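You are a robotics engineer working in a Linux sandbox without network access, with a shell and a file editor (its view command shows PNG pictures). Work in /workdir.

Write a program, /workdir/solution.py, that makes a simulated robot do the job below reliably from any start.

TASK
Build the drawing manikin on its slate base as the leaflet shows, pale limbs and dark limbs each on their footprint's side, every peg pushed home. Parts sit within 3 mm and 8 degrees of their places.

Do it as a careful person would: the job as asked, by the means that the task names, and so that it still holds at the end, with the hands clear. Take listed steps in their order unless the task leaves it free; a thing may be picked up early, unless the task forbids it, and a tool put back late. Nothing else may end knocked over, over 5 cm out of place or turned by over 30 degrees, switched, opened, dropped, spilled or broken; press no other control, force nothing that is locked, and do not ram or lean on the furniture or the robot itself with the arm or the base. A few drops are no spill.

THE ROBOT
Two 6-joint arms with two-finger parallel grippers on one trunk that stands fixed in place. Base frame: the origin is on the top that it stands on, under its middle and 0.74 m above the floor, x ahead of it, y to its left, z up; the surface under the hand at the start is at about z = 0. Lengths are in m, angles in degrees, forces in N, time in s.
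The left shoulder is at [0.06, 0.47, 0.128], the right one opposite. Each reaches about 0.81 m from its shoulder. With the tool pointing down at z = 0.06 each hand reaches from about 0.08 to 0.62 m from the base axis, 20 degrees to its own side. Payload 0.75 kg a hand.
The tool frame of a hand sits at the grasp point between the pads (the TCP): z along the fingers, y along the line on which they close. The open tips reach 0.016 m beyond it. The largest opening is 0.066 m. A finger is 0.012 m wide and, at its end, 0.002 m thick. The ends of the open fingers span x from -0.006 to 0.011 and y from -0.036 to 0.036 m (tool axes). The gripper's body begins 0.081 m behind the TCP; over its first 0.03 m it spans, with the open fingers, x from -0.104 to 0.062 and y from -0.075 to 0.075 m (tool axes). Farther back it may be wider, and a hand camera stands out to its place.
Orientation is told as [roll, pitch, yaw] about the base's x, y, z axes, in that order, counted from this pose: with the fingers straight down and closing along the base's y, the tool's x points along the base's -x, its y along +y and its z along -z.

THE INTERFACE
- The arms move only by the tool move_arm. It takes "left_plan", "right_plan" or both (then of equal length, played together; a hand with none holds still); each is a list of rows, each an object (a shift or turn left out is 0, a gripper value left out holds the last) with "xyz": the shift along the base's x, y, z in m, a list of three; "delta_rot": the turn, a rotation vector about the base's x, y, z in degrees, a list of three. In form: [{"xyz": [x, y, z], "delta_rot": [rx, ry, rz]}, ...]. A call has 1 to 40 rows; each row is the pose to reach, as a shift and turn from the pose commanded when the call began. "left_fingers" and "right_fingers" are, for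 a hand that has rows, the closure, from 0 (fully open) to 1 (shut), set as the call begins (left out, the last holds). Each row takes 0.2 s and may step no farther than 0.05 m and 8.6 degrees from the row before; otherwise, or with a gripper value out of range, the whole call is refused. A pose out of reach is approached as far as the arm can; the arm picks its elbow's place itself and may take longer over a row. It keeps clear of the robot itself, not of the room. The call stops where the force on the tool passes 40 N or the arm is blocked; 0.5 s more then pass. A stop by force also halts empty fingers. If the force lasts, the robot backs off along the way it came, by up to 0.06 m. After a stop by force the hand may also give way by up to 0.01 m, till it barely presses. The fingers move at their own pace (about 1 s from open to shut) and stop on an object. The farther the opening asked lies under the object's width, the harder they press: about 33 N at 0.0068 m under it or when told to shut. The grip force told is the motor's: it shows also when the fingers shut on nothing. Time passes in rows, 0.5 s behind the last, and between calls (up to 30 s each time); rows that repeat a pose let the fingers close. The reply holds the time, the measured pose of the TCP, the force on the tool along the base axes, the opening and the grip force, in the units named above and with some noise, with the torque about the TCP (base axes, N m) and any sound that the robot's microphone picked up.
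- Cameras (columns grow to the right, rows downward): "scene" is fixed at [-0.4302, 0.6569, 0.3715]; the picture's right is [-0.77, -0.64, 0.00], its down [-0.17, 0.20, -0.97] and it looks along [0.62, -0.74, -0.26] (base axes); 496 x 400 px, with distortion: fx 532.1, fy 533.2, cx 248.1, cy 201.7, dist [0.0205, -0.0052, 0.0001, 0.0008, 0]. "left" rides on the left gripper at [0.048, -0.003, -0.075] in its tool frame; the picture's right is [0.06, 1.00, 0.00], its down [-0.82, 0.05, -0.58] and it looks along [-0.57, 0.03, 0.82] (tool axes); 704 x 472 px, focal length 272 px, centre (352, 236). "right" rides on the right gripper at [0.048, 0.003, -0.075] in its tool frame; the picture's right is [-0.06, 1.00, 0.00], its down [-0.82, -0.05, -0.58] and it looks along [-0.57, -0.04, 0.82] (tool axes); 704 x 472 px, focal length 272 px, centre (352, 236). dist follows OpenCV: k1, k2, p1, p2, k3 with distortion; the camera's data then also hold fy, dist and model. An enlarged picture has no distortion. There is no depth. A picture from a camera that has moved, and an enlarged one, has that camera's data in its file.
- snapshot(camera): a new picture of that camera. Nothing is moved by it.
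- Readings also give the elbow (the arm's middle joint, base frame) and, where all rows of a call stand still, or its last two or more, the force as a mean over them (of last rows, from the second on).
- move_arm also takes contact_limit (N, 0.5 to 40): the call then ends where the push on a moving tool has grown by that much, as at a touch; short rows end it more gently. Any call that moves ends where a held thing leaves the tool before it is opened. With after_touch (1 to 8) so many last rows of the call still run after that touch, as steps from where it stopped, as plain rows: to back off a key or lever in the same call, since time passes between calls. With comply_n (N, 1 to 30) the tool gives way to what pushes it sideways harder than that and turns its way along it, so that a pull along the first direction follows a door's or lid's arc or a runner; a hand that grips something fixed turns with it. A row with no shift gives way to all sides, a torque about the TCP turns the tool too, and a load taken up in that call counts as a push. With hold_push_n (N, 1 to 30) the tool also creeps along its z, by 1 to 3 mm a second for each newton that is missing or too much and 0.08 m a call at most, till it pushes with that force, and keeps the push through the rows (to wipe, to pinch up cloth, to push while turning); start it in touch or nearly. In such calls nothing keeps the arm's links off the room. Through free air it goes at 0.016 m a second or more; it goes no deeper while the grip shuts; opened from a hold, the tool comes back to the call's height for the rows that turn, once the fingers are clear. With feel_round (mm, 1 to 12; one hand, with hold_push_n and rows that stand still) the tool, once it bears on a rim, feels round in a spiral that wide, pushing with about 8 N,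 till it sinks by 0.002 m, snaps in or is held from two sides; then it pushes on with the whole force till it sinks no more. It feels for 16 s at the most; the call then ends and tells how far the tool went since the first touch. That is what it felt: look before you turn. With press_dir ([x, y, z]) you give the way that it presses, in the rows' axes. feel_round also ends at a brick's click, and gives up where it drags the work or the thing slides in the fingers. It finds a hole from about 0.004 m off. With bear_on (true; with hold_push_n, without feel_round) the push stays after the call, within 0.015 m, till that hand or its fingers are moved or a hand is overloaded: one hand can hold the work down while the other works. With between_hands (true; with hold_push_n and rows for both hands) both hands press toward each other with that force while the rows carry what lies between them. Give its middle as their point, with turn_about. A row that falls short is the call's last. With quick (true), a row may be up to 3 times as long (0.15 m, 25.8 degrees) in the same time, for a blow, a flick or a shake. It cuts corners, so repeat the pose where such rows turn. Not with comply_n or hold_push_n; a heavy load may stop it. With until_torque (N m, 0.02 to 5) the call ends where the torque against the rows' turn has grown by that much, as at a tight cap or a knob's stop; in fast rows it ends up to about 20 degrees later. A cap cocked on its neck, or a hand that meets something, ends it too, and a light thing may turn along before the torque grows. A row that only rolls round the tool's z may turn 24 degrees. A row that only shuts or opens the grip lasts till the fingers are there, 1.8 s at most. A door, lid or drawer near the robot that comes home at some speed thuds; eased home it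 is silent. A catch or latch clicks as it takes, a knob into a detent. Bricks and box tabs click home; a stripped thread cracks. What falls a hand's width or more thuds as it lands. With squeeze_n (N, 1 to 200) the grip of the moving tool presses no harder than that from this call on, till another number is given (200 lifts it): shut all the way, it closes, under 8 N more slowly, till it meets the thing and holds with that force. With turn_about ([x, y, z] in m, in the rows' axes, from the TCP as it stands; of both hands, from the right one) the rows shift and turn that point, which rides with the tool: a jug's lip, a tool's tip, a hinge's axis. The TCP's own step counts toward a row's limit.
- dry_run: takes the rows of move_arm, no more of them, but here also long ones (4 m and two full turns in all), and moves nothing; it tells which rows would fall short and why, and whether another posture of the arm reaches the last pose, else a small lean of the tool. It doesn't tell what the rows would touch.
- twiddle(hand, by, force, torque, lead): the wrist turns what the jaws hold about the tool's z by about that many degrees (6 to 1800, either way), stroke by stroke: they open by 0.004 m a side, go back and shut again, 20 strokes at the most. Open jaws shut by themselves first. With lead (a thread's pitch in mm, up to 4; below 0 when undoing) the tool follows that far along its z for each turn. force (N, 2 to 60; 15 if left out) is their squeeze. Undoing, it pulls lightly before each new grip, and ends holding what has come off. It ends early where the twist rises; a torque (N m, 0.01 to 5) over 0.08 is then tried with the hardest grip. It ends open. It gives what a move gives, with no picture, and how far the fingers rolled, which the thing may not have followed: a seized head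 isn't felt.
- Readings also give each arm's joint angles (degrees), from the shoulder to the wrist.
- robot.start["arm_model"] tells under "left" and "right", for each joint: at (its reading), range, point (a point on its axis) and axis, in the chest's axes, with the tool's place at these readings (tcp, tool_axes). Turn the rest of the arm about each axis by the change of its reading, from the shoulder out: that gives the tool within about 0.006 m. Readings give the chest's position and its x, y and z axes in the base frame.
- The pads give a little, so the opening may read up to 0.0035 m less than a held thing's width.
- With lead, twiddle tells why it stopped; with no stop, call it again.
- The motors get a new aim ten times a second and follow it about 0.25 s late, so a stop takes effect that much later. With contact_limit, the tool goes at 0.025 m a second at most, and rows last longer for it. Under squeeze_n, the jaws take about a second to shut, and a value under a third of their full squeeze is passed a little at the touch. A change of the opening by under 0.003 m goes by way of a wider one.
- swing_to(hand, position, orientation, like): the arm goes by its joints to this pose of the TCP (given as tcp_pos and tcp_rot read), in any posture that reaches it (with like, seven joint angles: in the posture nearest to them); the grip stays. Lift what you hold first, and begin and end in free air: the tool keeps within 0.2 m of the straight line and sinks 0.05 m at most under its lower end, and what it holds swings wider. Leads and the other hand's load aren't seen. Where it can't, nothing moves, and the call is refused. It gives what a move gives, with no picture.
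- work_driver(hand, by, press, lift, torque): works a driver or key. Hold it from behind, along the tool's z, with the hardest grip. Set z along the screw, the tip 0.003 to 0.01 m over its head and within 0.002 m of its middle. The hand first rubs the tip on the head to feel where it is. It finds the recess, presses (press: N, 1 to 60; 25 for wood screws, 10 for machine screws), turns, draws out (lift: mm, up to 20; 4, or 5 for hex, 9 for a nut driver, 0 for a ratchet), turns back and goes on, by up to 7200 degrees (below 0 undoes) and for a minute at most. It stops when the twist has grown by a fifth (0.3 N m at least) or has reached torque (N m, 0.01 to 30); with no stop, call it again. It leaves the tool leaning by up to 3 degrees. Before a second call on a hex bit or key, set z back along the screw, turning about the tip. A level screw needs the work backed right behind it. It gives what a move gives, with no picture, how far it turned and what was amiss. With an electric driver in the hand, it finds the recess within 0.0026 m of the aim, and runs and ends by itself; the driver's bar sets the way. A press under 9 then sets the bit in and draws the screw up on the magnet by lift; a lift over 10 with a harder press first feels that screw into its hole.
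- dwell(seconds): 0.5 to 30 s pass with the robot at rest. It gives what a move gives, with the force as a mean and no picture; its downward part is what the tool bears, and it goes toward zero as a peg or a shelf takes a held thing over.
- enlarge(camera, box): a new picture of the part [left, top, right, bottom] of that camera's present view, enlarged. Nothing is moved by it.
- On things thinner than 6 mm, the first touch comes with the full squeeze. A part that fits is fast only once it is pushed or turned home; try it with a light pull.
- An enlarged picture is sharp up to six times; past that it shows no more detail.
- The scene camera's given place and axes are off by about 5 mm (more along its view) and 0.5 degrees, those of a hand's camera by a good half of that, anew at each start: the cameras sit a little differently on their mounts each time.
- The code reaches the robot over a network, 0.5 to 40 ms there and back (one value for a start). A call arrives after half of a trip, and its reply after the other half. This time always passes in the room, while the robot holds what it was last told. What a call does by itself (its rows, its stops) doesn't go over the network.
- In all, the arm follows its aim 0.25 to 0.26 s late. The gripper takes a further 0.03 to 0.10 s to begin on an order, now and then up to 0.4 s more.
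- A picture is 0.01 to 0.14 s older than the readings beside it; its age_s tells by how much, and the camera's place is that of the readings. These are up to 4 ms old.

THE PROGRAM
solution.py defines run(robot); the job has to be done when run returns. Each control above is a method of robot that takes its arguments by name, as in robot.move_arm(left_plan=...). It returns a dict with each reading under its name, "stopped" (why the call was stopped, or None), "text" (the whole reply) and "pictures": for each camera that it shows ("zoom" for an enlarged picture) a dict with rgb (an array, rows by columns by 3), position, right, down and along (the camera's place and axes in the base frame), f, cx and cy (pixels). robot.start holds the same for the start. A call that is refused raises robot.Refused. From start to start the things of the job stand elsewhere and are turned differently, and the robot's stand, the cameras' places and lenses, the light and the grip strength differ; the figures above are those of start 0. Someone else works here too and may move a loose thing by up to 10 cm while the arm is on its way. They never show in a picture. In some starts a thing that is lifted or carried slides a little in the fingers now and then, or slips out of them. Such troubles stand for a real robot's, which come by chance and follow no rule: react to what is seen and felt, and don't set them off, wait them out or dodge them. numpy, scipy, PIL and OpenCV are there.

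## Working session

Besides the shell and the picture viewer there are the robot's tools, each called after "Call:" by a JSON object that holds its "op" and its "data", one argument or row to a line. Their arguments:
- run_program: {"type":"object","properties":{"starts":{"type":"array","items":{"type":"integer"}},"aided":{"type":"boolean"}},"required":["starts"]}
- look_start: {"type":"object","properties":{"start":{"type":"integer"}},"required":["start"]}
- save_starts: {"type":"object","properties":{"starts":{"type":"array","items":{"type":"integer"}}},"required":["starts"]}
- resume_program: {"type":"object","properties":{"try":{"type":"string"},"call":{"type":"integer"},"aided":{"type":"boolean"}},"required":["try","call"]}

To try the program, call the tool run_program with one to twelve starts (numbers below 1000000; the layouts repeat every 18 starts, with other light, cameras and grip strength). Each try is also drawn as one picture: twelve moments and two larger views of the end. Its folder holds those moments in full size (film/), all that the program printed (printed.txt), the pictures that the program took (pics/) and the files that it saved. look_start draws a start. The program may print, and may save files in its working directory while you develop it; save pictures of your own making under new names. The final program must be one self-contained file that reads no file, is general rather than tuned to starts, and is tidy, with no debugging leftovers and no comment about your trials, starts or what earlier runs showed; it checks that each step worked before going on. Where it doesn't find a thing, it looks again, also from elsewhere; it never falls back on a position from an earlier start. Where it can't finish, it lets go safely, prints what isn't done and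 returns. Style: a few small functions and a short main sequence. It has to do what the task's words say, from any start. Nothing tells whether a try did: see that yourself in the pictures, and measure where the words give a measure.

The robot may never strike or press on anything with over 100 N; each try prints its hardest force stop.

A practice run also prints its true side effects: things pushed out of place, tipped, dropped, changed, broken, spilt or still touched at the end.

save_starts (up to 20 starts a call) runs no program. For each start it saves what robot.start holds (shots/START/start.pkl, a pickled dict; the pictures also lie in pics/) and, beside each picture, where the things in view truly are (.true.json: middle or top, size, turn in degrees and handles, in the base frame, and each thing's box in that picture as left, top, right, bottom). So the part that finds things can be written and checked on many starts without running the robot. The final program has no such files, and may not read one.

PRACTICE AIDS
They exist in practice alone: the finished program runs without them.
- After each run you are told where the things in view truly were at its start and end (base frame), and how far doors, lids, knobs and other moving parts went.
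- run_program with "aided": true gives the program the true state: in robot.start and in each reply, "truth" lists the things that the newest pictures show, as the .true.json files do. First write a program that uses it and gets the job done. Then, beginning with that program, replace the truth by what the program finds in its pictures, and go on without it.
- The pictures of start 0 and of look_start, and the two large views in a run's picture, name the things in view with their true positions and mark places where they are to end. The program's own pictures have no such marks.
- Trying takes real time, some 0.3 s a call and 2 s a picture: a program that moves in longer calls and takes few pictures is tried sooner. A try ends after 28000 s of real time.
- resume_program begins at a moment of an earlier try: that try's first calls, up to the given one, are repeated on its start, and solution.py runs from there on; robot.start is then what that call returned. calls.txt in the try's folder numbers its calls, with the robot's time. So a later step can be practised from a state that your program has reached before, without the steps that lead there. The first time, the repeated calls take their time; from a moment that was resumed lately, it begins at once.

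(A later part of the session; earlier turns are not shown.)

Call:
{"op": "run_program", "data": {
  "starts": [72,73,75,77,79,81,83,84,85,87,88,89]
}}

```text
start 72: the program ran to its end; ended at 903 s after 667 calls; force stops 0; side effects: none; picture: runs/041_start72/film.png
truly, at the start (base frame, m): manikin base middle [0.185, -0.041, 0.015], turned -71.0 degrees; pale manikin upper arm middle [0.122, 0.189, 0.022], turned 100.0 degrees; pale manikin forearm middle [0.188, 0.126, 0.042], turned -80.0 degrees; pale manikin hand middle [0.068, 0.178, 0.028], turned -80.0 degrees; dark manikin upper arm middle [0.096, -0.269, 0.022], turned -91.0 degrees; dark manikin forearm middle [0.152, -0.196, 0.042], turned -91.0 degrees; dark manikin hand middle [0.041, -0.266, 0.028], turned 89.0 degrees; manikin pelvis middle [0.214, 0.272, 0.039], turned -80.0 degrees; pale manikin foot middle [0.069, 0.11, 0.027], turned -80.0 degrees; pale manikin shin middle [0.192, 0.192, 0.051], turned -80.0 degrees; pale manikin thigh middle [0.251, 0.141, 0.053], turned -80.0 degrees; dark manikin foot middle [0.032, -0.199, 0.027], turned -91.0 degrees; dark manikin shin middle [0.166, -0.261, 0.051], turned -91.0 degrees; dark manikin thigh middle [0.217, -0.201, 0.053], turned -91.0 degrees; manikin chest middle [0.2, -0.336, 0.045], turned -1.0 degrees; manikin neck middle [0.055, 0.25, 0.023], turned -80.0 degrees
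truly, at the end (base frame, m): manikin base middle [0.185, -0.041, 0.015], turned -71.0 degrees; pale manikin upper arm middle [0.163, 0.024, 0.303], turned 109.0 degrees; pale manikin forearm middle [0.154, 0.052, 0.338], turned -54.0 degrees; pale manikin hand middle [0.155, 0.049, 0.38], turned -71.0 degrees; dark manikin upper arm middle [0.207, -0.106, 0.303], turned -71.0 degrees; dark manikin forearm middle [0.217, -0.134, 0.338], turned -88.0 degrees; dark manikin hand middle [0.216, -0.131, 0.38], turned 107.0 degrees; manikin pelvis middle [0.185, -0.041, 0.231], turned -71.0 degrees; pale manikin foot middle [0.17, -0.028, 0.04], turned -71.0 degrees; pale manikin shin middle [0.18, -0.025, 0.09], turned -88.0 degrees; pale manikin thigh middle [0.18, -0.025, 0.167], turned -72.0 degrees; dark manikin foot middle [0.181, -0.06, 0.04], turned -72.0 degrees; dark manikin shin middle [0.191, -0.057, 0.09], turned -45.0 degrees; dark manikin thigh middle [0.191, -0.057, 0.167], turned -60.0 degrees; manikin chest middle [0.185, -0.041, 0.287], turned -71.0 degrees; manikin neck middle [0.185, -0.041, 0.327], turned -174.0 degrees

start 73: the program ran to its end; ended at 903 s after 674 calls; force stops 0; side effects: none; picture: runs/041_start73/film.png
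truly, at the start (base frame, m): manikin base middle [0.157, -0.002, 0.015], turned -104.0 degrees; pale manikin upper arm middle [0.129, 0.211, 0.022], turned 95.0 degrees; pale manikin forearm middle [0.19, 0.142, 0.042], turned -85.0 degrees; pale manikin hand middle [0.074, 0.205, 0.028], turned -85.0 degrees; dark manikin upper arm middle [0.12, -0.265, 0.022], turned -94.0 degrees; dark manikin forearm middle [0.18, -0.196, 0.042], turned -94.0 degrees; dark manikin hand middle [0.065, -0.259, 0.028], turned 86.0 degrees; manikin pelvis middle [0.228, 0.286, 0.039], turned -85.0 degrees; pale manikin foot middle [0.07, 0.138, 0.027], turned -85.0 degrees; pale manikin shin middle [0.199, 0.208, 0.051], turned -85.0 degrees; pale manikin thigh middle [0.254, 0.152, 0.053], turned -85.0 degrees; dark manikin foot middle [0.06, -0.192, 0.027], turned -94.0 degrees; dark manikin shin middle [0.19, -0.262, 0.051], turned -94.0 degrees; dark manikin thigh middle [0.244, -0.205, 0.053], turned -94.0 degrees; manikin chest middle [0.219, -0.339, 0.045], turned -4.0 degrees; manikin neck middle [0.068, 0.278, 0.023], turned -85.0 degrees
truly, at the end (base frame, m): manikin base middle [0.157, -0.002, 0.015], turned -104.0 degrees; pale manikin upper arm middle [0.173, 0.066, 0.303], turned 77.0 degrees; pale manikin forearm middle [0.179, 0.094, 0.338], turned -21.0 degrees; pale manikin hand middle [0.179, 0.091, 0.38], turned -102.0 degrees; dark manikin upper arm middle [0.141, -0.068, 0.303], turned -103.0 degrees; dark manikin forearm middle [0.134, -0.097, 0.338], turned -100.0 degrees; dark manikin hand middle [0.135, -0.095, 0.38], turned 78.0 degrees; manikin pelvis middle [0.157, -0.001, 0.231], turned -103.0 degrees; pale manikin foot middle [0.151, 0.017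, 0.04], turned -104.0 degrees; pale manikin shin middle [0.16, 0.015, 0.09], turned -89.0 degrees; pale manikin thigh middle [0.16, 0.015, 0.167], turned -89.0 degrees; dark manikin foot middle [0.143, -0.016, 0.04], turned -104.0 degrees; dark manikin shin middle [0.153, -0.018, 0.09], turned -90.0 degrees; dark manikin thigh middle [0.153, -0.018, 0.167], turned -94.0 degrees; manikin chest middle [0.157, -0.001, 0.287], turned -103.0 degrees; manikin neck middle [0.157, -0.001, 0.327], turned -2.0 degrees

start 75: the program ran to its end; ended at 975 s after 691 calls; force stops 0; side effects: none; picture: runs/041_start75/film.png
truly, at the start (base frame, m): manikin base middle [0.173, 0.023, 0.015], turned -101.0 degrees; pale manikin upper arm middle [0.103, 0.235, 0.022], turned 97.0 degrees; pale manikin forearm middle [0.166, 0.168, 0.042], turned -83.0 degrees; pale manikin hand middle [0.048, 0.226, 0.028], turned -83.0 degrees; dark manikin upper arm middle [0.115, -0.263, 0.022], turned -91.0 degrees; dark manikin forearm middle [0.171, -0.19, 0.042], turned -91.0 degrees; dark manikin hand middle [0.06, -0.261, 0.028], turned 89.0 degrees; manikin pelvis middle [0.199, 0.313, 0.039], turned -83.0 degrees; pale manikin foot middle [0.046, 0.159, 0.027], turned -83.0 degrees; pale manikin shin middle [0.173, 0.234, 0.051], turned -83.0 degrees; pale manikin thigh middle [0.23, 0.181, 0.053], turned -83.0 degrees; dark manikin foot middle [0.051, -0.194, 0.027], turned -91.0 degrees; dark manikin shin middle [0.185, -0.256, 0.051], turned -91.0 degrees; dark manikin thigh middle [0.236, -0.196, 0.053], turned -91.0 degrees; manikin chest middle [0.219, -0.331, 0.045], turned -1.0 degrees; manikin neck middle [0.04, 0.299, 0.023], turned -83.0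 degrees
truly, at the end (base frame, m): manikin base middle [0.172, 0.022, 0.015], turned -101.0 degrees; pale manikin upper arm middle [0.185, 0.09, 0.303], turned 80.0 degrees; pale manikin forearm middle [0.19, 0.118, 0.338], turned -102.0 degrees; pale manikin hand middle [0.19, 0.116, 0.38], turned -100.0 degrees; dark manikin upper arm middle [0.16, -0.045, 0.303], turned -100.0 degrees; dark manikin forearm middle [0.155, -0.074, 0.338], turned -83.0 degrees; dark manikin hand middle [0.155, -0.072, 0.38], turned 80.0 degrees; manikin pelvis middle [0.173, 0.022, 0.231], turned -101.0 degrees; pale manikin foot middle [0.166, 0.041, 0.04], turned -101.0 degrees; pale manikin shin middle [0.176, 0.039, 0.09], turned -77.0 degrees; pale manikin thigh middle [0.176, 0.039, 0.167], turned -82.0 degrees; dark manikin foot middle [0.159, 0.008, 0.04], turned -101.0 degrees; dark manikin shin middle [0.169, 0.006, 0.09], turned -82.0 degrees; dark manikin thigh middle [0.169, 0.005, 0.167], turned -92.0 degrees; manikin chest middle [0.173, 0.022, 0.287], turned -100.0 degrees; manikin neck middle [0.173, 0.022, 0.327], turned 32.0 degrees
the dark foot is not where it was

start 77: the program ran to its end; ended at 887 s after 636 calls; force stops 0; side effects: none; picture: runs/041_start77/film.png
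truly, at the start (base frame, m): manikin base middle [0.18, 0.04, 0.015], turned -102.0 degrees; pale manikin upper arm middle [0.09, 0.264, 0.022], turned 95.0 degrees; pale manikin forearm middle [0.151, 0.195, 0.042], turned -85.0 degrees; pale manikin hand middle [0.035, 0.258, 0.028], turned -85.0 degrees; dark manikin upper arm middle [0.15, -0.192, 0.022], turned -83.0 degrees; dark manikin forearm middle [0.196, -0.112, 0.042], turned -83.0 degrees; dark manikin hand middle [0.095, -0.197, 0.028], turned 97.0 degrees; manikin pelvis middle [0.189, 0.339, 0.039], turned -85.0 degrees; pale manikin foot middle [0.031, 0.19, 0.027], turned -85.0 degrees; pale manikin shin middle [0.16, 0.261, 0.051], turned -85.0 degrees; pale manikin thigh middle [0.215, 0.205, 0.053], turned -85.0 degrees; dark manikin foot middle [0.077, -0.132, 0.027], turned -83.0 degrees; dark manikin shin middle [0.218, -0.175, 0.051], turned -83.0 degrees; dark manikin thigh middle [0.261, -0.11, 0.053], turned -83.0 degrees; manikin chest middle [0.262, -0.246, 0.045], turned 7.0 degrees; manikin neck middle [0.029, 0.331, 0.023], turned -85.0 degrees
truly, at the end (base frame, m): manikin base middle [0.18, 0.04, 0.015], turned -102.0 degrees; pale manikin upper arm middle [0.194, 0.108, 0.303], turned 78.0 degrees; pale manikin forearm middle [0.201, 0.136, 0.338], turned -106.0 degrees; pale manikin hand middle [0.2, 0.134, 0.38], turned -102.0 degrees; dark manikin upper arm middle [0.165, -0.027, 0.303], turned -102.0 degrees; dark manikin forearm middle [0.159, -0.055, 0.338], turned -98.0 degrees; dark manikin hand middle [0.16, -0.053, 0.38], turned 77.0 degrees; manikin pelvis middle [0.18, 0.04, 0.231], turned -102.0 degrees; pale manikin foot middle [0.174, 0.059, 0.04],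 turned -103.0 degrees; pale manikin shin middle [0.183, 0.057, 0.09], turned -95.0 degrees; pale manikin thigh middle [0.183, 0.057, 0.167], turned -84.0 degrees; dark manikin foot middle [0.166, 0.026, 0.04], turned -102.0 degrees; dark manikin shin middle [0.176, 0.024, 0.09], turned -78.0 degrees; dark manikin thigh middle [0.176, 0.023, 0.167], turned -57.0 degrees; manikin chest middle [0.18, 0.04, 0.287], turned -102.0 degrees; manikin neck middle [0.18, 0.04, 0.327], turned -174.0 degrees

start 79: the program ran to its end; ended at 942 s after 665 calls; force stops 0; side effects: none; picture: runs/041_start79/film.png
truly, at the start (base frame, m): manikin base middle [0.169, 0.004, 0.015], turned -108.0 degrees; pale manikin upper arm middle [0.123, 0.245, 0.022], turned 102.0 degrees; pale manikin forearm middle [0.191, 0.183, 0.042], turned -78.0 degrees; pale manikin hand middle [0.069, 0.232, 0.028], turned -78.0 degrees; dark manikin upper arm middle [0.122, -0.222, 0.022], turned -87.0 degrees; dark manikin forearm middle [0.173, -0.146, 0.042], turned -87.0 degrees; dark manikin hand middle [0.067, -0.224, 0.028], turned 93.0 degrees; manikin pelvis middle [0.213, 0.331, 0.039], turned -78.0 degrees; pale manikin foot middle [0.073, 0.164, 0.027], turned -78.0 degrees; pale manikin shin middle [0.193, 0.25, 0.051], turned -78.0 degrees; pale manikin thigh middle [0.254, 0.201, 0.053], turned -78.0 degrees; dark manikin foot middle [0.054, -0.157, 0.027], turned -87.0 degrees; dark manikin shin middle [0.192, -0.21, 0.051], turned -87.0 degrees; dark manikin thigh middle [0.238, -0.147, 0.053], turned -87.0 degrees; manikin chest middle [0.231, -0.283, 0.045], turned 3.0 degrees; manikin neck middle [0.055, 0.304, 0.023], turned -78.0 degrees
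truly, at the end (base frame, m): manikin base middle [0.169, 0.004, 0.015], turned -108.0 degrees; pale manikin upper arm middle [0.191, 0.07, 0.303], turned 72.0 degrees; pale manikin forearm middle [0.199, 0.097, 0.338], turned -71.0 degrees; pale manikin hand middle [0.199, 0.095, 0.38], turned -106.0 degrees; dark manikin upper arm middle [0.148, -0.061, 0.303], turned -108.0 degrees; dark manikin forearm middle [0.14, -0.089, 0.338], turned -116.0 degrees; dark manikin hand middle [0.141, -0.087, 0.38], turned 71.0 degrees; manikin pelvis middle [0.169, 0.004, 0.231], turned -108.0 degrees; pale manikin foot middle [0.165, 0.024, 0.04], turned -108.0 degrees; pale manikin shin middle [0.174, 0.02, 0.09], turned -99.0 degrees; pale manikin thigh middle [0.174, 0.021, 0.167], turned -87.0 degrees; dark manikin foot middle [0.154, -0.009, 0.04], turned -108.0 degrees; dark manikin shin middle [0.164, -0.012, 0.09], turned -80.0 degrees; dark manikin thigh middle [0.164, -0.012, 0.167], turned -54.0 degrees; manikin chest middle [0.169, 0.004, 0.287], turned -108.0 degrees; manikin neck middle [0.17, 0.004, 0.327], turned 39.0 degrees
the base is not in sight

start 81: the program ran to its end; ended at 965 s after 673 calls; force stops 0; side effects: none; picture: runs/041_start81/film.png
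truly, at the start (base frame, m): manikin base middle [0.154, 0.066, 0.015], turned -99.0 degrees; pale manikin upper arm middle [0.116, 0.267, 0.022], turned 90.0 degrees; pale manikin forearm middle [0.171, 0.193, 0.042], turned -90.0 degrees; pale manikin hand middle [0.061, 0.265, 0.028], turned -90.0 degrees; dark manikin upper arm middle [0.107, -0.186, 0.022], turned -93.0 degrees; dark manikin forearm middle [0.166, -0.116, 0.042], turned -93.0 degrees; dark manikin hand middle [0.052, -0.181, 0.028], turned 87.0 degrees; manikin pelvis middle [0.221, 0.333, 0.039], turned -90.0 degrees; pale manikin foot middle [0.051, 0.198, 0.027], turned -90.0 degrees; pale manikin shin middle [0.186, 0.258, 0.051], turned -90.0 degrees; pale manikin thigh middle [0.236, 0.198, 0.053], turned -90.0 degrees; dark manikin foot middle [0.045, -0.114, 0.027], turned -93.0 degrees; dark manikin shin middle [0.177, -0.181, 0.051], turned -93.0 degrees; dark manikin thigh middle [0.23, -0.124, 0.053], turned -93.0 degrees; manikin chest middle [0.208, -0.258, 0.045], turned -3.0 degrees; manikin neck middle [0.061, 0.338, 0.023], turned -90.0 degrees
truly, at the end (base frame, m): manikin base middle [0.154, 0.066, 0.015], turned -99.0 degrees; pale manikin upper arm middle [0.165, 0.134, 0.303], turned 81.0 degrees; pale manikin forearm middle [0.169, 0.162, 0.338], turned -10.0 degrees; pale manikin hand middle [0.169, 0.16, 0.38], turned -98.0 degrees; dark manikin upper arm middle [0.143, -0.002, 0.303], turned -99.0 degrees; dark manikin forearm middle [0.139, -0.031, 0.338], turned -103.0 degrees; dark manikin hand middle [0.139, -0.028, 0.38], turned 79.0 degrees; manikin pelvis middle [0.154, 0.066, 0.231], turned -99.0 degrees; pale manikin foot middle [0.147, 0.084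, 0.04], turned -100.0 degrees; pale manikin shin middle [0.157, 0.083, 0.09], turned -98.0 degrees; pale manikin thigh middle [0.157, 0.083, 0.167], turned -125.0 degrees; dark manikin foot middle [0.142, 0.051, 0.04], turned -100.0 degrees; dark manikin shin middle [0.152, 0.049, 0.09], turned -87.0 degrees; dark manikin thigh middle [0.152, 0.049, 0.167], turned -86.0 degrees; manikin chest middle [0.154, 0.066, 0.287], turned -99.0 degrees; manikin neck middle [0.154, 0.066, 0.327], turned 76.0 degrees
the dark foot is not where it was

start 83: the program ran to its end; ended at 885 s after 636 calls; force stops 0; side effects: none; picture: runs/041_start83/film.png
truly, at the start (base frame, m): manikin base middle [0.157, 0.011, 0.015], turned -72.0 degrees; pale manikin upper arm middle [0.141, 0.228, 0.022], turned 85.0 degrees; pale manikin forearm middle [0.19, 0.15, 0.042], turned -95.0 degrees; pale manikin hand middle [0.086, 0.231, 0.028], turned -95.0 degrees; dark manikin upper arm middle [0.116, -0.239, 0.022], turned -99.0 degrees; dark manikin forearm middle [0.182, -0.175, 0.042], turned -99.0 degrees; dark manikin hand middle [0.062, -0.228, 0.028], turned 81.0 degrees; manikin pelvis middle [0.251, 0.285, 0.039], turned -95.0 degrees; pale manikin foot middle [0.07, 0.165, 0.027], turned -95.0 degrees; pale manikin shin middle [0.21, 0.213, 0.051], turned -95.0 degrees; pale manikin thigh middle [0.255, 0.149, 0.053], turned -95.0 degrees; dark manikin foot middle [0.063, -0.161, 0.027], turned -99.0 degrees; dark manikin shin middle [0.186, -0.241, 0.051], turned -99.0 degrees; dark manikin thigh middle [0.245, -0.19, 0.053], turned -99.0 degrees; manikin chest middle [0.209, -0.321, 0.045], turned -9.0 degrees; manikin neck middle [0.092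, 0.303, 0.023], turned -95.0 degrees
truly, at the end (base frame, m): manikin base middle [0.157, 0.011, 0.015], turned -72.0 degrees; pale manikin upper arm middle [0.136, 0.077, 0.303], turned 108.0 degrees; pale manikin forearm middle [0.127, 0.104, 0.338], turned -132.0 degrees; pale manikin hand middle [0.128, 0.102, 0.38], turned -72.0 degrees; dark manikin upper arm middle [0.179, -0.054, 0.303], turned -72.0 degrees; dark manikin forearm middle [0.187, -0.082, 0.338], turned -100.0 degrees; dark manikin hand middle [0.186, -0.08, 0.38], turned 108.0 degrees; manikin pelvis middle [0.157, 0.011, 0.231], turned -72.0 degrees; pale manikin foot middle [0.143, 0.024, 0.04], turned -72.0 degrees; pale manikin shin middle [0.152, 0.027, 0.09], turned -113.0 degrees; pale manikin thigh middle [0.152, 0.027, 0.167], turned -117.0 degrees; dark manikin foot middle [0.153, -0.008, 0.04], turned -72.0 degrees; dark manikin shin middle [0.163, -0.005, 0.09], turned -44.0 degrees; dark manikin thigh middle [0.163, -0.005, 0.167], turned -64.0 degrees; manikin chest middle [0.157, 0.011, 0.287], turned -72.0 degrees; manikin neck middle [0.157, 0.011, 0.327], turned 5.0 degrees

start 84: the program ran to its end; ended at 1360 s after 863 calls; force stops 0; side effects: none; picture: runs/041_start84/film.png
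truly, at the start (base frame, m): manikin base middle [0.21, -0.058, 0.015], turned -75.0 degrees; pale manikin upper arm middle [0.104, 0.188, 0.022], turned 99.0 degrees; pale manikin forearm middle [0.17, 0.124, 0.042], turned -81.0 degrees; pale manikin hand middle [0.05, 0.178, 0.028], turned -81.0 degrees; dark manikin upper arm middle [0.132, -0.281, 0.022], turned -91.0 degrees; dark manikin forearm middle [0.189, -0.208, 0.042], turned -91.0 degrees; dark manikin hand middle [0.077, -0.278, 0.028], turned 89.0 degrees; manikin pelvis middle [0.197, 0.27, 0.039], turned -81.0 degrees; pale manikin foot middle [0.05, 0.11, 0.027], turned -81.0 degrees; pale manikin shin middle [0.174, 0.19, 0.051], turned -81.0 degrees; pale manikin thigh middle [0.233, 0.139, 0.053], turned -81.0 degrees; dark manikin foot middle [0.069, -0.211, 0.027], turned -91.0 degrees; dark manikin shin middle [0.202, -0.274, 0.051], turned -91.0 degrees; dark manikin thigh middle [0.254, -0.215, 0.053], turned -91.0 degrees; manikin chest middle [0.235, -0.35, 0.045], turned -1.0 degrees; manikin neck middle [0.038, 0.25, 0.023], turned -81.0 degrees
truly, at the end (base frame, m): manikin base middle [0.21, -0.058, 0.015], turned -75.0 degrees; pale manikin upper arm middle [0.103, 0.188, 0.022], turned 99.0 degrees; pale manikin forearm middle [0.169, 0.124, 0.042], turned -81.0 degrees; pale manikin hand middle [0.049, 0.177, 0.028], turned -81.0 degrees; dark manikin upper arm middle [0.135, -0.277, 0.022], turned -92.0 degrees; dark manikin forearm middle [0.193, -0.205, 0.042], turned -92.0 degrees; dark manikin hand middle [0.08, -0.273, 0.028], turned 88.0 degrees; manikin pelvis middle [0.21, -0.058, 0.231], turned -76.0 degrees; pale manikin foot middle [0.196, -0.044, 0.04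], turned -76.0 degrees; pale manikin shin middle [0.206, -0.041, 0.09], turned -86.0 degrees; pale manikin thigh middle [0.206, -0.041, 0.167], turned -93.0 degrees; dark manikin foot middle [0.205, -0.077, 0.04], turned -76.0 degrees; dark manikin shin middle [0.214, -0.074, 0.09], turned -32.0 degrees; dark manikin thigh middle [0.214, -0.074, 0.167], turned -26.0 degrees; manikin chest middle [0.21, -0.058, 0.287], turned -76.0 degrees; manikin neck middle [0.21, -0.058, 0.327], turned -178.0 degrees
the head has come off
the head is nowhere to be seen
the head is nowhere to be seen
the head is nowhere to be seen
the head is nowhere to be seen
the head is nowhere to be seen
the head is nowhere to be seen
the head is nowhere to be seen
Not in place: head, pale upper arm, dark upper arm, pale forearm, dark forearm, pale hand, dark hand

start 85: the program ran to its end; ended at 1041 s after 743 calls; force stops 0; side effects: none; picture: runs/041_start85/film.png
truly, at the start (base frame, m): manikin base middle [0.158, -0.014, 0.015], turned -71.0 degrees; pale manikin upper arm middle [0.141, 0.25, 0.022], turned 91.0 degrees; pale manikin forearm middle [0.197, 0.177, 0.042], turned -89.0 degrees; pale manikin hand middle [0.086, 0.247, 0.028], turned -89.0 degrees; dark manikin upper arm middle [0.093, -0.253, 0.022], turned -85.0 degrees; dark manikin forearm middle [0.141, -0.175, 0.042], turned -85.0 degrees; dark manikin hand middle [0.038, -0.256, 0.028], turned 95.0 degrees; manikin pelvis middle [0.245, 0.317, 0.039], turned -89.0 degrees; pale manikin foot middle [0.077, 0.18, 0.027], turned -89.0 degrees; pale manikin shin middle [0.211, 0.242, 0.051], turned -89.0 degrees; pale manikin thigh middle [0.262, 0.183, 0.053], turned -89.0 degrees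; dark manikin foot middle [0.022, -0.19, 0.027], turned -85.0 degrees; dark manikin shin middle [0.162, -0.238, 0.051], turned -85.0 degrees; dark manikin thigh middle [0.206, -0.174, 0.053], turned -85.0 degrees; manikin chest middle [0.203, -0.31, 0.045], turned 5.0 degrees; manikin neck middle [0.085, 0.32, 0.023], turned -89.0 degrees
truly, at the end (base frame, m): manikin base middle [0.157, -0.014, 0.015], turned -71.0 degrees; pale manikin upper arm middle [0.135, 0.051, 0.303], turned 109.0 degrees; pale manikin forearm middle [0.126, 0.078, 0.338], turned -103.0 degrees; pale manikin hand middle [0.126, 0.076, 0.38], turned -72.0 degrees; dark manikin upper arm middle [0.18, -0.079, 0.303], turned -71.0 degrees; dark manikin forearm middle [0.19, -0.106, 0.338], turned -105.0 degrees; dark manikin hand middle [0.189, -0.104, 0.38], turned 108.0 degrees; manikin pelvis middle [0.158, -0.014, 0.231], turned -71.0 degrees; pale manikin foot middle [0.142, -0.001, 0.04], turned -71.0 degrees; pale manikin shin middle [0.152, 0.002, 0.09], turned -111.0 degrees; pale manikin thigh middle [0.152, 0.002, 0.167], turned -122.0 degrees; dark manikin foot middle [0.154, -0.033, 0.04], turned -71.0 degrees; dark manikin shin middle [0.163, -0.03, 0.09], turned -51.0 degrees; dark manikin thigh middle [0.163, -0.03, 0.167], turned -20.0 degrees; manikin chest middle [0.158, -0.014, 0.287], turned -71.0 degrees; manikin neck middle [0.158, -0.014, 0.327], turned 7.0 degrees
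stopped in row 6 (right hand): the arm was blocked; the commanded pose is now the measured one
stopped in row 12 (right hand): the held thing left the tool; the commanded pose is now the measured one

start 87: the program ran to its end; ended at 979 s after 746 calls; force stops 0; side effects: none; picture: runs/041_start87/film.png
truly, at the start (base frame, m): manikin base middle [0.214, -0.057, 0.015], turned -52.0 degrees; pale manikin upper arm middle [0.099, 0.215, 0.022], turned 85.0 degrees; pale manikin forearm middle [0.148, 0.137, 0.042], turned -95.0 degrees; pale manikin hand middle [0.044, 0.218, 0.028], turned -95.0 degrees; dark manikin upper arm middle [0.121, -0.275, 0.022], turned -90.0 degrees; dark manikin hand middle [0.066, -0.273, 0.028], turned 90.0 degrees; manikin pelvis middle [0.209, 0.272, 0.039], turned -95.0 degrees; pale manikin foot middle [0.028, 0.152, 0.027], turned -95.0 degrees; pale manikin shin middle [0.168, 0.2, 0.051], turned -95.0 degrees; pale manikin thigh middle [0.213, 0.136, 0.053], turned -95.0 degrees; dark manikin foot middle [0.056, -0.206, 0.027], turned -90.0 degrees; dark manikin shin middle [0.191, -0.266, 0.051], turned -90.0 degrees; dark manikin thigh middle [0.241, -0.206, 0.053], turned -90.0 degrees; manikin chest middle [0.226, -0.341, 0.045], turned 0.0 degrees; manikin neck middle [0.05, 0.29, 0.023], turned -95.0 degrees; manikin head middle [0.066, -0.346, 0.031], turned -90.0 degrees
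truly, at the end (base frame, m): manikin base middle [0.214, -0.057, 0.015], turned -52.0 degrees; pale manikin upper arm middle [0.172, -0.003, 0.303], turned 128.0 degrees; pale manikin forearm middle [0.154, 0.019, 0.338], turned -85.0 degrees; pale manikin hand middle [0.155, 0.018, 0.38], turned -52.0 degrees; dark manikin upper arm middle [0.257, -0.111, 0.303], turned -52.0 degrees; dark manikin forearm middle [0.275, -0.134, 0.338], turned -103.0 degrees; dark manikin hand middle [0.273, -0.132, 0.38], turned 128.0 degrees; manikin pelvis middle [0.214, -0.057, 0.231], turned -52.0 degrees; pale manikin foot middle [0.196, -0.05, 0.04], turned -51.0 degrees; pale manikin shin middle [0.204, -0.043, 0.09], turned -100.0 degrees; pale manikin thigh middle [0.204, -0.043, 0.167], turned -113.0 degrees; dark manikin foot middle [0.217, -0.076, 0.04], turned -52.0 degrees; dark manikin shin middle [0.225, -0.07, 0.09], turned -28.0 degrees; dark manikin thigh middle [0.225, -0.07, 0.167], turned -4.0 degrees; manikin chest middle [0.214, -0.057, 0.287], turned -52.0 degrees; manikin neck middle [0.214, -0.057, 0.327], turned 31.0 degrees

start 88: the program ran to its end; ended at 1264 s after 1033 calls; force stops 0; side effects: none; picture: runs/041_start88/film.png
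truly, at the start (base frame, m): manikin base middle [0.162, -0.041, 0.015], turned -64.0 degrees; pale manikin upper arm middle [0.138, 0.168, 0.022], turned 91.0 degrees; pale manikin forearm middle [0.194, 0.095, 0.042], turned -89.0 degrees; pale manikin hand middle [0.083, 0.166, 0.028], turned -89.0 degrees; dark manikin upper arm middle [0.113, -0.269, 0.022], turned -85.0 degrees; dark manikin forearm middle [0.162, -0.191, 0.042], turned -85.0 degrees; dark manikin hand middle [0.058, -0.272, 0.028], turned 95.0 degrees; manikin pelvis middle [0.242, 0.236, 0.039], turned -89.0 degrees; pale manikin foot middle [0.074, 0.098, 0.027], turned -89.0 degrees; pale manikin shin middle [0.208, 0.16, 0.051], turned -89.0 degrees; pale manikin thigh middle [0.259, 0.101, 0.053], turned -89.0 degrees; dark manikin foot middle [0.042, -0.206, 0.027], turned -85.0 degrees; dark manikin shin middle [0.182, -0.255, 0.051], turned -85.0 degrees; dark manikin thigh middle [0.227, -0.191, 0.053], turned -85.0 degrees; manikin chest middle [0.223, -0.326, 0.045], turned 5.0 degrees; manikin neck middle [0.082, 0.238, 0.023], turned -89.0 degrees
truly, at the end (base frame, m): manikin base middle [0.162, -0.041, 0.015], turned -64.0 degrees; pale manikin upper arm middle [0.139, 0.167, 0.022], turned 91.0 degrees; pale manikin forearm middle [0.195, 0.094, 0.042], turned -89.0 degrees; pale manikin hand middle [0.084, 0.164, 0.028], turned -89.0 degrees; dark manikin upper arm middle [0.113, -0.268, 0.022], turned -85.0 degrees; dark manikin forearm middle [0.162, -0.19, 0.042], turned -85.0 degrees; dark manikin hand middle [0.058, -0.271, 0.028], turned 95.0 degrees; manikin pelvis middle [0.162, -0.041, 0.231], turned -64.0 degrees; pale manikin foot middle [0.145, -0.03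, 0.04], turned -66.0 degrees; pale manikin shin middle [0.155, -0.025, 0.09], turned -108.0 degrees; pale manikin thigh middle [0.155, -0.025, 0.167], turned -101.0 degrees; dark manikin foot middle [0.16, -0.06, 0.04], turned -64.0 degrees; dark manikin shin middle [0.169, -0.056, 0.09], turned -19.0 degrees; dark manikin thigh middle [0.169, -0.056, 0.167], turned -16.0 degrees; manikin chest middle [0.162, -0.041, 0.287], turned -64.0 degrees; manikin neck middle [0.162, -0.041, 0.327], turned 25.0 degrees
the peg for the pale shin is not where it was
the right hand falls short
the head has come off
the head is nowhere to be seen
the head is nowhere to be seen
the head is nowhere to be seen
the head is nowhere to be seen
the head is nowhere to be seen
the head is nowhere to be seen
Not in place: head, pale upper arm, dark upper arm, pale forearm, dark forearm, pale hand, dark hand

start 89: the program ran to its end; ended at 908 s after 654 calls; force stops 0; side effects: none; picture: runs/041_start89/film.png
truly, at the start (base frame, m): manikin base middle [0.167, 0.028, 0.015], turned -88.0 degrees; pale manikin upper arm middle [0.103, 0.271, 0.022], turned 100.0 degrees; pale manikin forearm middle [0.17, 0.208, 0.042], turned -80.0 degrees; pale manikin hand middle [0.049, 0.26, 0.028], turned -80.0 degrees; dark manikin upper arm middle [0.1, -0.173, 0.022], turned -88.0 degrees; dark manikin forearm middle [0.153, -0.098, 0.042], turned -88.0 degrees; dark manikin hand middle [0.045, -0.173, 0.028], turned 92.0 degrees; manikin pelvis middle [0.195, 0.355, 0.039], turned -80.0 degrees; pale manikin foot middle [0.051, 0.192, 0.027], turned -80.0 degrees; pale manikin shin middle [0.174, 0.275, 0.051], turned -80.0 degrees; pale manikin thigh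 middle [0.234, 0.224, 0.053], turned -80.0 degrees; dark manikin foot middle [0.033, -0.106, 0.027], turned -88.0 degrees; dark manikin shin middle [0.17, -0.162, 0.051], turned -88.0 degrees; dark manikin thigh middle [0.218, -0.101, 0.053], turned -88.0 degrees; manikin chest middle [0.207, -0.236, 0.045], turned 2.0 degrees; manikin neck middle [0.037, 0.332, 0.023], turned -80.0 degrees
truly, at the end (base frame, m): manikin base middle [0.167, 0.028, 0.015], turned -88.0 degrees; pale manikin upper arm middle [0.165, 0.096, 0.303], turned 92.0 degrees; pale manikin forearm middle [0.164, 0.125, 0.338], turned -64.0 degrees; pale manikin hand middle [0.164, 0.123, 0.38], turned -88.0 degrees; dark manikin upper arm middle [0.17, -0.041, 0.303], turned -88.0 degrees; dark manikin forearm middle [0.171, -0.07, 0.338], turned -64.0 degrees; dark manikin hand middle [0.171, -0.068, 0.38], turned 92.0 degrees; manikin pelvis middle [0.167, 0.027, 0.231], turned -88.0 degrees; pale manikin foot middle [0.156, 0.044, 0.04], turned -89.0 degrees; pale manikin shin middle [0.166, 0.045, 0.09], turned -95.0 degrees; pale manikin thigh middle [0.166, 0.045, 0.167], turned -91.0 degrees; dark manikin foot middle [0.158, 0.01, 0.04], turned -88.0 degrees; dark manikin shin middle [0.168, 0.011, 0.09], turned -64.0 degrees; dark manikin thigh middle [0.168, 0.011, 0.167], turned -77.0 degrees; manikin chest middle [0.167, 0.027, 0.287], turned -88.0 degrees; manikin neck middle [0.167, 0.027, 0.327], turned 89.0 degrees
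```

```bash
cd /workdir && for s in 84 88; do awk '/===== head/{f=1} f{print} /come off/{exit}' runs/041_start$s/dbg.txt | grep -v "route\|costs" | cut -c1-150 | tail -42; done; cat dev/ov.py
```

```text
[368] ===== head 368
[399] grip right 50.00 [  56.48    5.34  139.06   13.45   84.4  -169.82] [ 66.96 -14.37  91.98   6.3   52.54  -8.17]
[402] locate [-0.42  1.79 -0.02  0.1  -0.02 -0.  ] 0.85 0.99 
[405] locate [ 0.01 -0.44 -0.49  0.17  0.1  -0.  ] 0.84 0.98 
[412] grasp err [ 0.44  1.11 -0.33  0.33 -0.1  -0.04]
[413] width 29.40 32.00
[417] figure [ 1.08  1.88  0.18 -0.03 -0.11 -0.56] 0.79 pp(0.0,0.0,-0.0,-0.4)
[417] held [-0.24 -0.03 -0.2  -0.04 -1.1   0.24] 0.83
[419] figure [-0.14 -3.72  2.51 -0.06 -0.12 -0.68] 0.68 pp(0.0,0.1,-0.1,-0.8)
[419] held [ 0.04  0.04 -0.08  0.03 -0.08 -0.07] 0.82
[420] down [ 0.19  1.   12.73 -0.23  0.09 -0.07] 0.00 [6.2, 10.3, 8.5] 
[421] down [-0.24 -0.22 10.55 -0.12  0.12 -0.09] 0.00 [4.2, 10.6, 8.6] 
[422] down [-0.14  0.19  8.56 -0.11  0.12 -0.18] 0.00 [4.9, 10.1, 8.9] 
[423] down [-0.43 -0.15  8.41  0.13 -0.1  -0.02] 0.00 [3.7, 10.3, 9.7] 
[424] down [ 0.65  0.72  8.26  0.39 -0.26  0.02] 0.90 [1.3, 5.4, 14.1] 
[425] down [ 0.86  0.52  8.17  0.39 -0.26 -0.08] 1.80 [0.2, -2.3, 1.6] 
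[426] down [-1.11 -0.43  8.24 -0.01  0.15  0.19] 2.70 [-2.4, -5.7, -1.4] 
[427] down [ 0.34  0.22  8.12  0.24 -0.07 -0.04] 3.60 [1.5, 3.2, 10.7] 
[428] down [-1.39  0.    8.18  0.18  0.09  0.2 ] 4 [0.5, 3.0, 11.7] 
[429] down [ 0.04 -1.01  8.    0.06 -0.01 -0.24] 4 [-1.3, -5.0, 4.9] 
[430] down [-0.9  -0.57  8.05  0.08  0.12  0.3 ] 4 [-1.7, -4.7, 7.9] 
[431] down [-0.14 -0.43  7.93  0.   -0.2  -0.26] 0.00 [-1.6, -6.2, 0.4] 
[432] down [ 0.25 -0.05  7.88 -0.04 -0.26  0.25] 2.10 [-1.5, -3.1, 6.3] 
[433] down [-0.16 -0.95  7.87  0.    0.15 -0.2 ] 4.20 [1.9, 2.3, 7.6] 
[434] down [-0.62 -0.5   7.76  0.04 -0.01  0.25] 6.30 [-1.1, 0.4, 16.5] 
[435] down [-0.11 -0.81  7.46  0.04 -0.01  0.15] 8.40 [0.4, 1.0, 22.6] 
[436] NOTE move_arm {'heard': 'snap'}
[436] down [  2.1   -0.51 -11.52  -2.72   0.86  -0.16] 10.50 [1.4, 1.6, 11.5] 
[438] NOTE move_arm {'heard': 'pop'}
[445] check [-0.24 -0.35  2.26  0.05 -0.01 -0.4 ] 0.76 0.13  pp(0.0,0.0,-0.0,-0.4) ph(2.3,0.0,0.0,-0.0)
[445] TROUBLE the head has come off
[411] ===== head 411
[528] grip right 45.00 [  65.22    3.17  137.99   11.51   82.77 -169.81] [ 78.61 -10.03  85.32  -5.88  59.75   7.81]
[531] locate [ 0.16  0.21  0.18 -0.11 -0.19  0.  ] 0.85 0.98 
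[534] locate [ 0.13 -0.64 -0.48 -0.11 -0.16 -0.  ] 0.86 0.99 
[535] NOTE move_arm {'right hand out of reach, approached as far as the arm can': "row 1 (row 1: the arm would meet the robot's body; short by 0.003 m
[535] TROUBLE the right hand falls short
[544] check [ 0.07 -0.78  0.05  0.28  0.16  0.59] 0.82 0.83  pp(-0.0,0.3,0.2,0.6) pn(0.1,-0.0,0.0,0.0)
[544] ===== head 544
[658] grip right 40.00 [  66.39   -1.16  140.09   10.88   79.82 -168.1 ] [78.44 -6.75 79.45 -4.94 67.32  7.1 ]
[661] locate [-0.03  0.37  0.78  0.06 -0.03 -0.  ] 0.86 0.98 
[664] locate [ 0.34 -0.29 -0.29  0.05 -0.03 -0.  ] 0.84 0.99 
[671] grasp err [1.27 0.92 1.14 0.16 0.03 0.27]
[672] width 29.60 32.00
[676] figure [-4.63  0.14  1.01 -0.08  0.01  0.89] 0.81 pp(0.0,0.0,-0.1,0.6)
[676] held [-0.13  0.01  0.31  0.55 -3.33 -0.56] 0.83
[678] figure [-0.3  -3.17  3.05 -0.02 -0.2  -1.2 ] 0.66 pp(0.0,0.1,-0.1,-0.4)
[678] held [ 0.09 -0.01  0.02  0.01 -0.99 -0.16] 0.85
[679] down [-0.55  0.4  11.06 -0.18  0.08 -0.  ] 0.00 [3.2, 10.9, 5.3] 
[680] down [ 0.14 -0.46  7.88 -0.21 -0.01  0.04] 0.00 [2.3, 13.0, 10.0] 
[681] down [-0.2  -0.56  6.57  0.07 -0.11  0.04] 0.00 [2.6, 12.0, 9.4] 
[682] down [-0.19 -0.48  6.54  0.35  0.05 -0.09] 0.00 [-0.3, -0.7, 5.7] 
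[683] down [ 1.35  0.03  6.26  0.31 -0.3  -0.11] 2.10 [0.8, 1.8, 11.2] 
[684] down [ 0.6  -0.18  0.36 -0.39  0.09 -0.35] 4.20 [-1.0, 0.5, 10.3] 
[685] down [ 0.94  0.41 -6.8  -0.43  0.   -0.11] 2.10 [3.1, 10.3, 10.5] 
[687] held [ -0.67  -0.1   -1.77   0.31 -46.86  -0.84] 0.80
[695] check [ 0.26 -0.8  -0.12  0.26  0.15  0.86] 0.76 0.09  pp(-0.0,0.3,0.2,0.9) ph(-0.1,0.0,-0.0,0.0)
[695] TROUBLE the head has come off
"""ov.py run cols scale call call ... : overlays (last made at each call number) -> /tmp/a.png ; p<call> = raw picture of that call"""
import sys,pickle,cv2,numpy as np,glob,os
def pic_files(run):
    L=pickle.load(open(run+'/log.pkl','rb'))['log']
    files=[f for f in sorted(glob.glob(run+'/pics/*.png'),key=lambda f:int(os.path.basename(f).split('_')[0])) if not os.path.basename(f).startswith('000')]
    return dict(zip([i+1 for i,l in enumerate(L) if l.get('reply',{}).get('pics')],files))
if __name__=='__main__':
    if os.path.exists('/tmp/a.png'): os.remove('/tmp/a.png')
    run=sorted(glob.glob('/workdir/runs/'+sys.argv[1]+'*'))[0] if not os.path.isdir(sys.argv[1]) else sys.argv[1];cols=int(sys.argv[2]);sc=float(sys.argv[3])
    O=dict(pickle.load(open(run+'/ov.pkl','rb'))) if os.path.exists(run+'/ov.pkl') else {};F=pic_files(run) if os.path.exists(run+'/log.pkl') else {};ims=[]
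    for a in sys.argv[4:]:
        if a[0]=='p': k=min(F,key=lambda k:abs(k-int(a[1:])));im=cv2.imread(F[k])
        elif a[0]=='f': k=a;im=cv2.imread(sorted(glob.glob(run+'/film/*'))[int(a[1:])])
        else: k=min(O,key=lambda k:abs(k-int(a)));im=cv2.imdecode(O[k],1)
        if im.shape[1]==704: im=im[::-1,::-1]
        c=np.zeros((472,704,3),'u1');s=min(472/im.shape[0],704/im.shape[1]);im=cv2.resize(im,None,fx=s,fy=s);c[:im.shape[0],:im.shape[1]]=im[:472,:704]
        c=cv2.resize(c,None,fx=sc,fy=sc,interpolation=cv2.INTER_AREA);cv2.putText(c,str(k),(3,14),0,.5,(0,255,255));ims.append(c)
    while len(ims)%cols: ims.append(ims[0]*0)
    cv2.imwrite('/tmp/a.png',np.vstack([np.hstack(ims[i:i+cols]) for i in range(0,len(ims),cols)]))
```

```bash
cd /workdir && python3 dev/ov.py 041_start88 3 0.8 676 678 p678 687 695 p695 && cp /tmp/a.png /tmp/b.png && python3 dev/ov.py 041_start84 3 0.8 417 419 p419 444 445 p445
```

```text
(no output)
```

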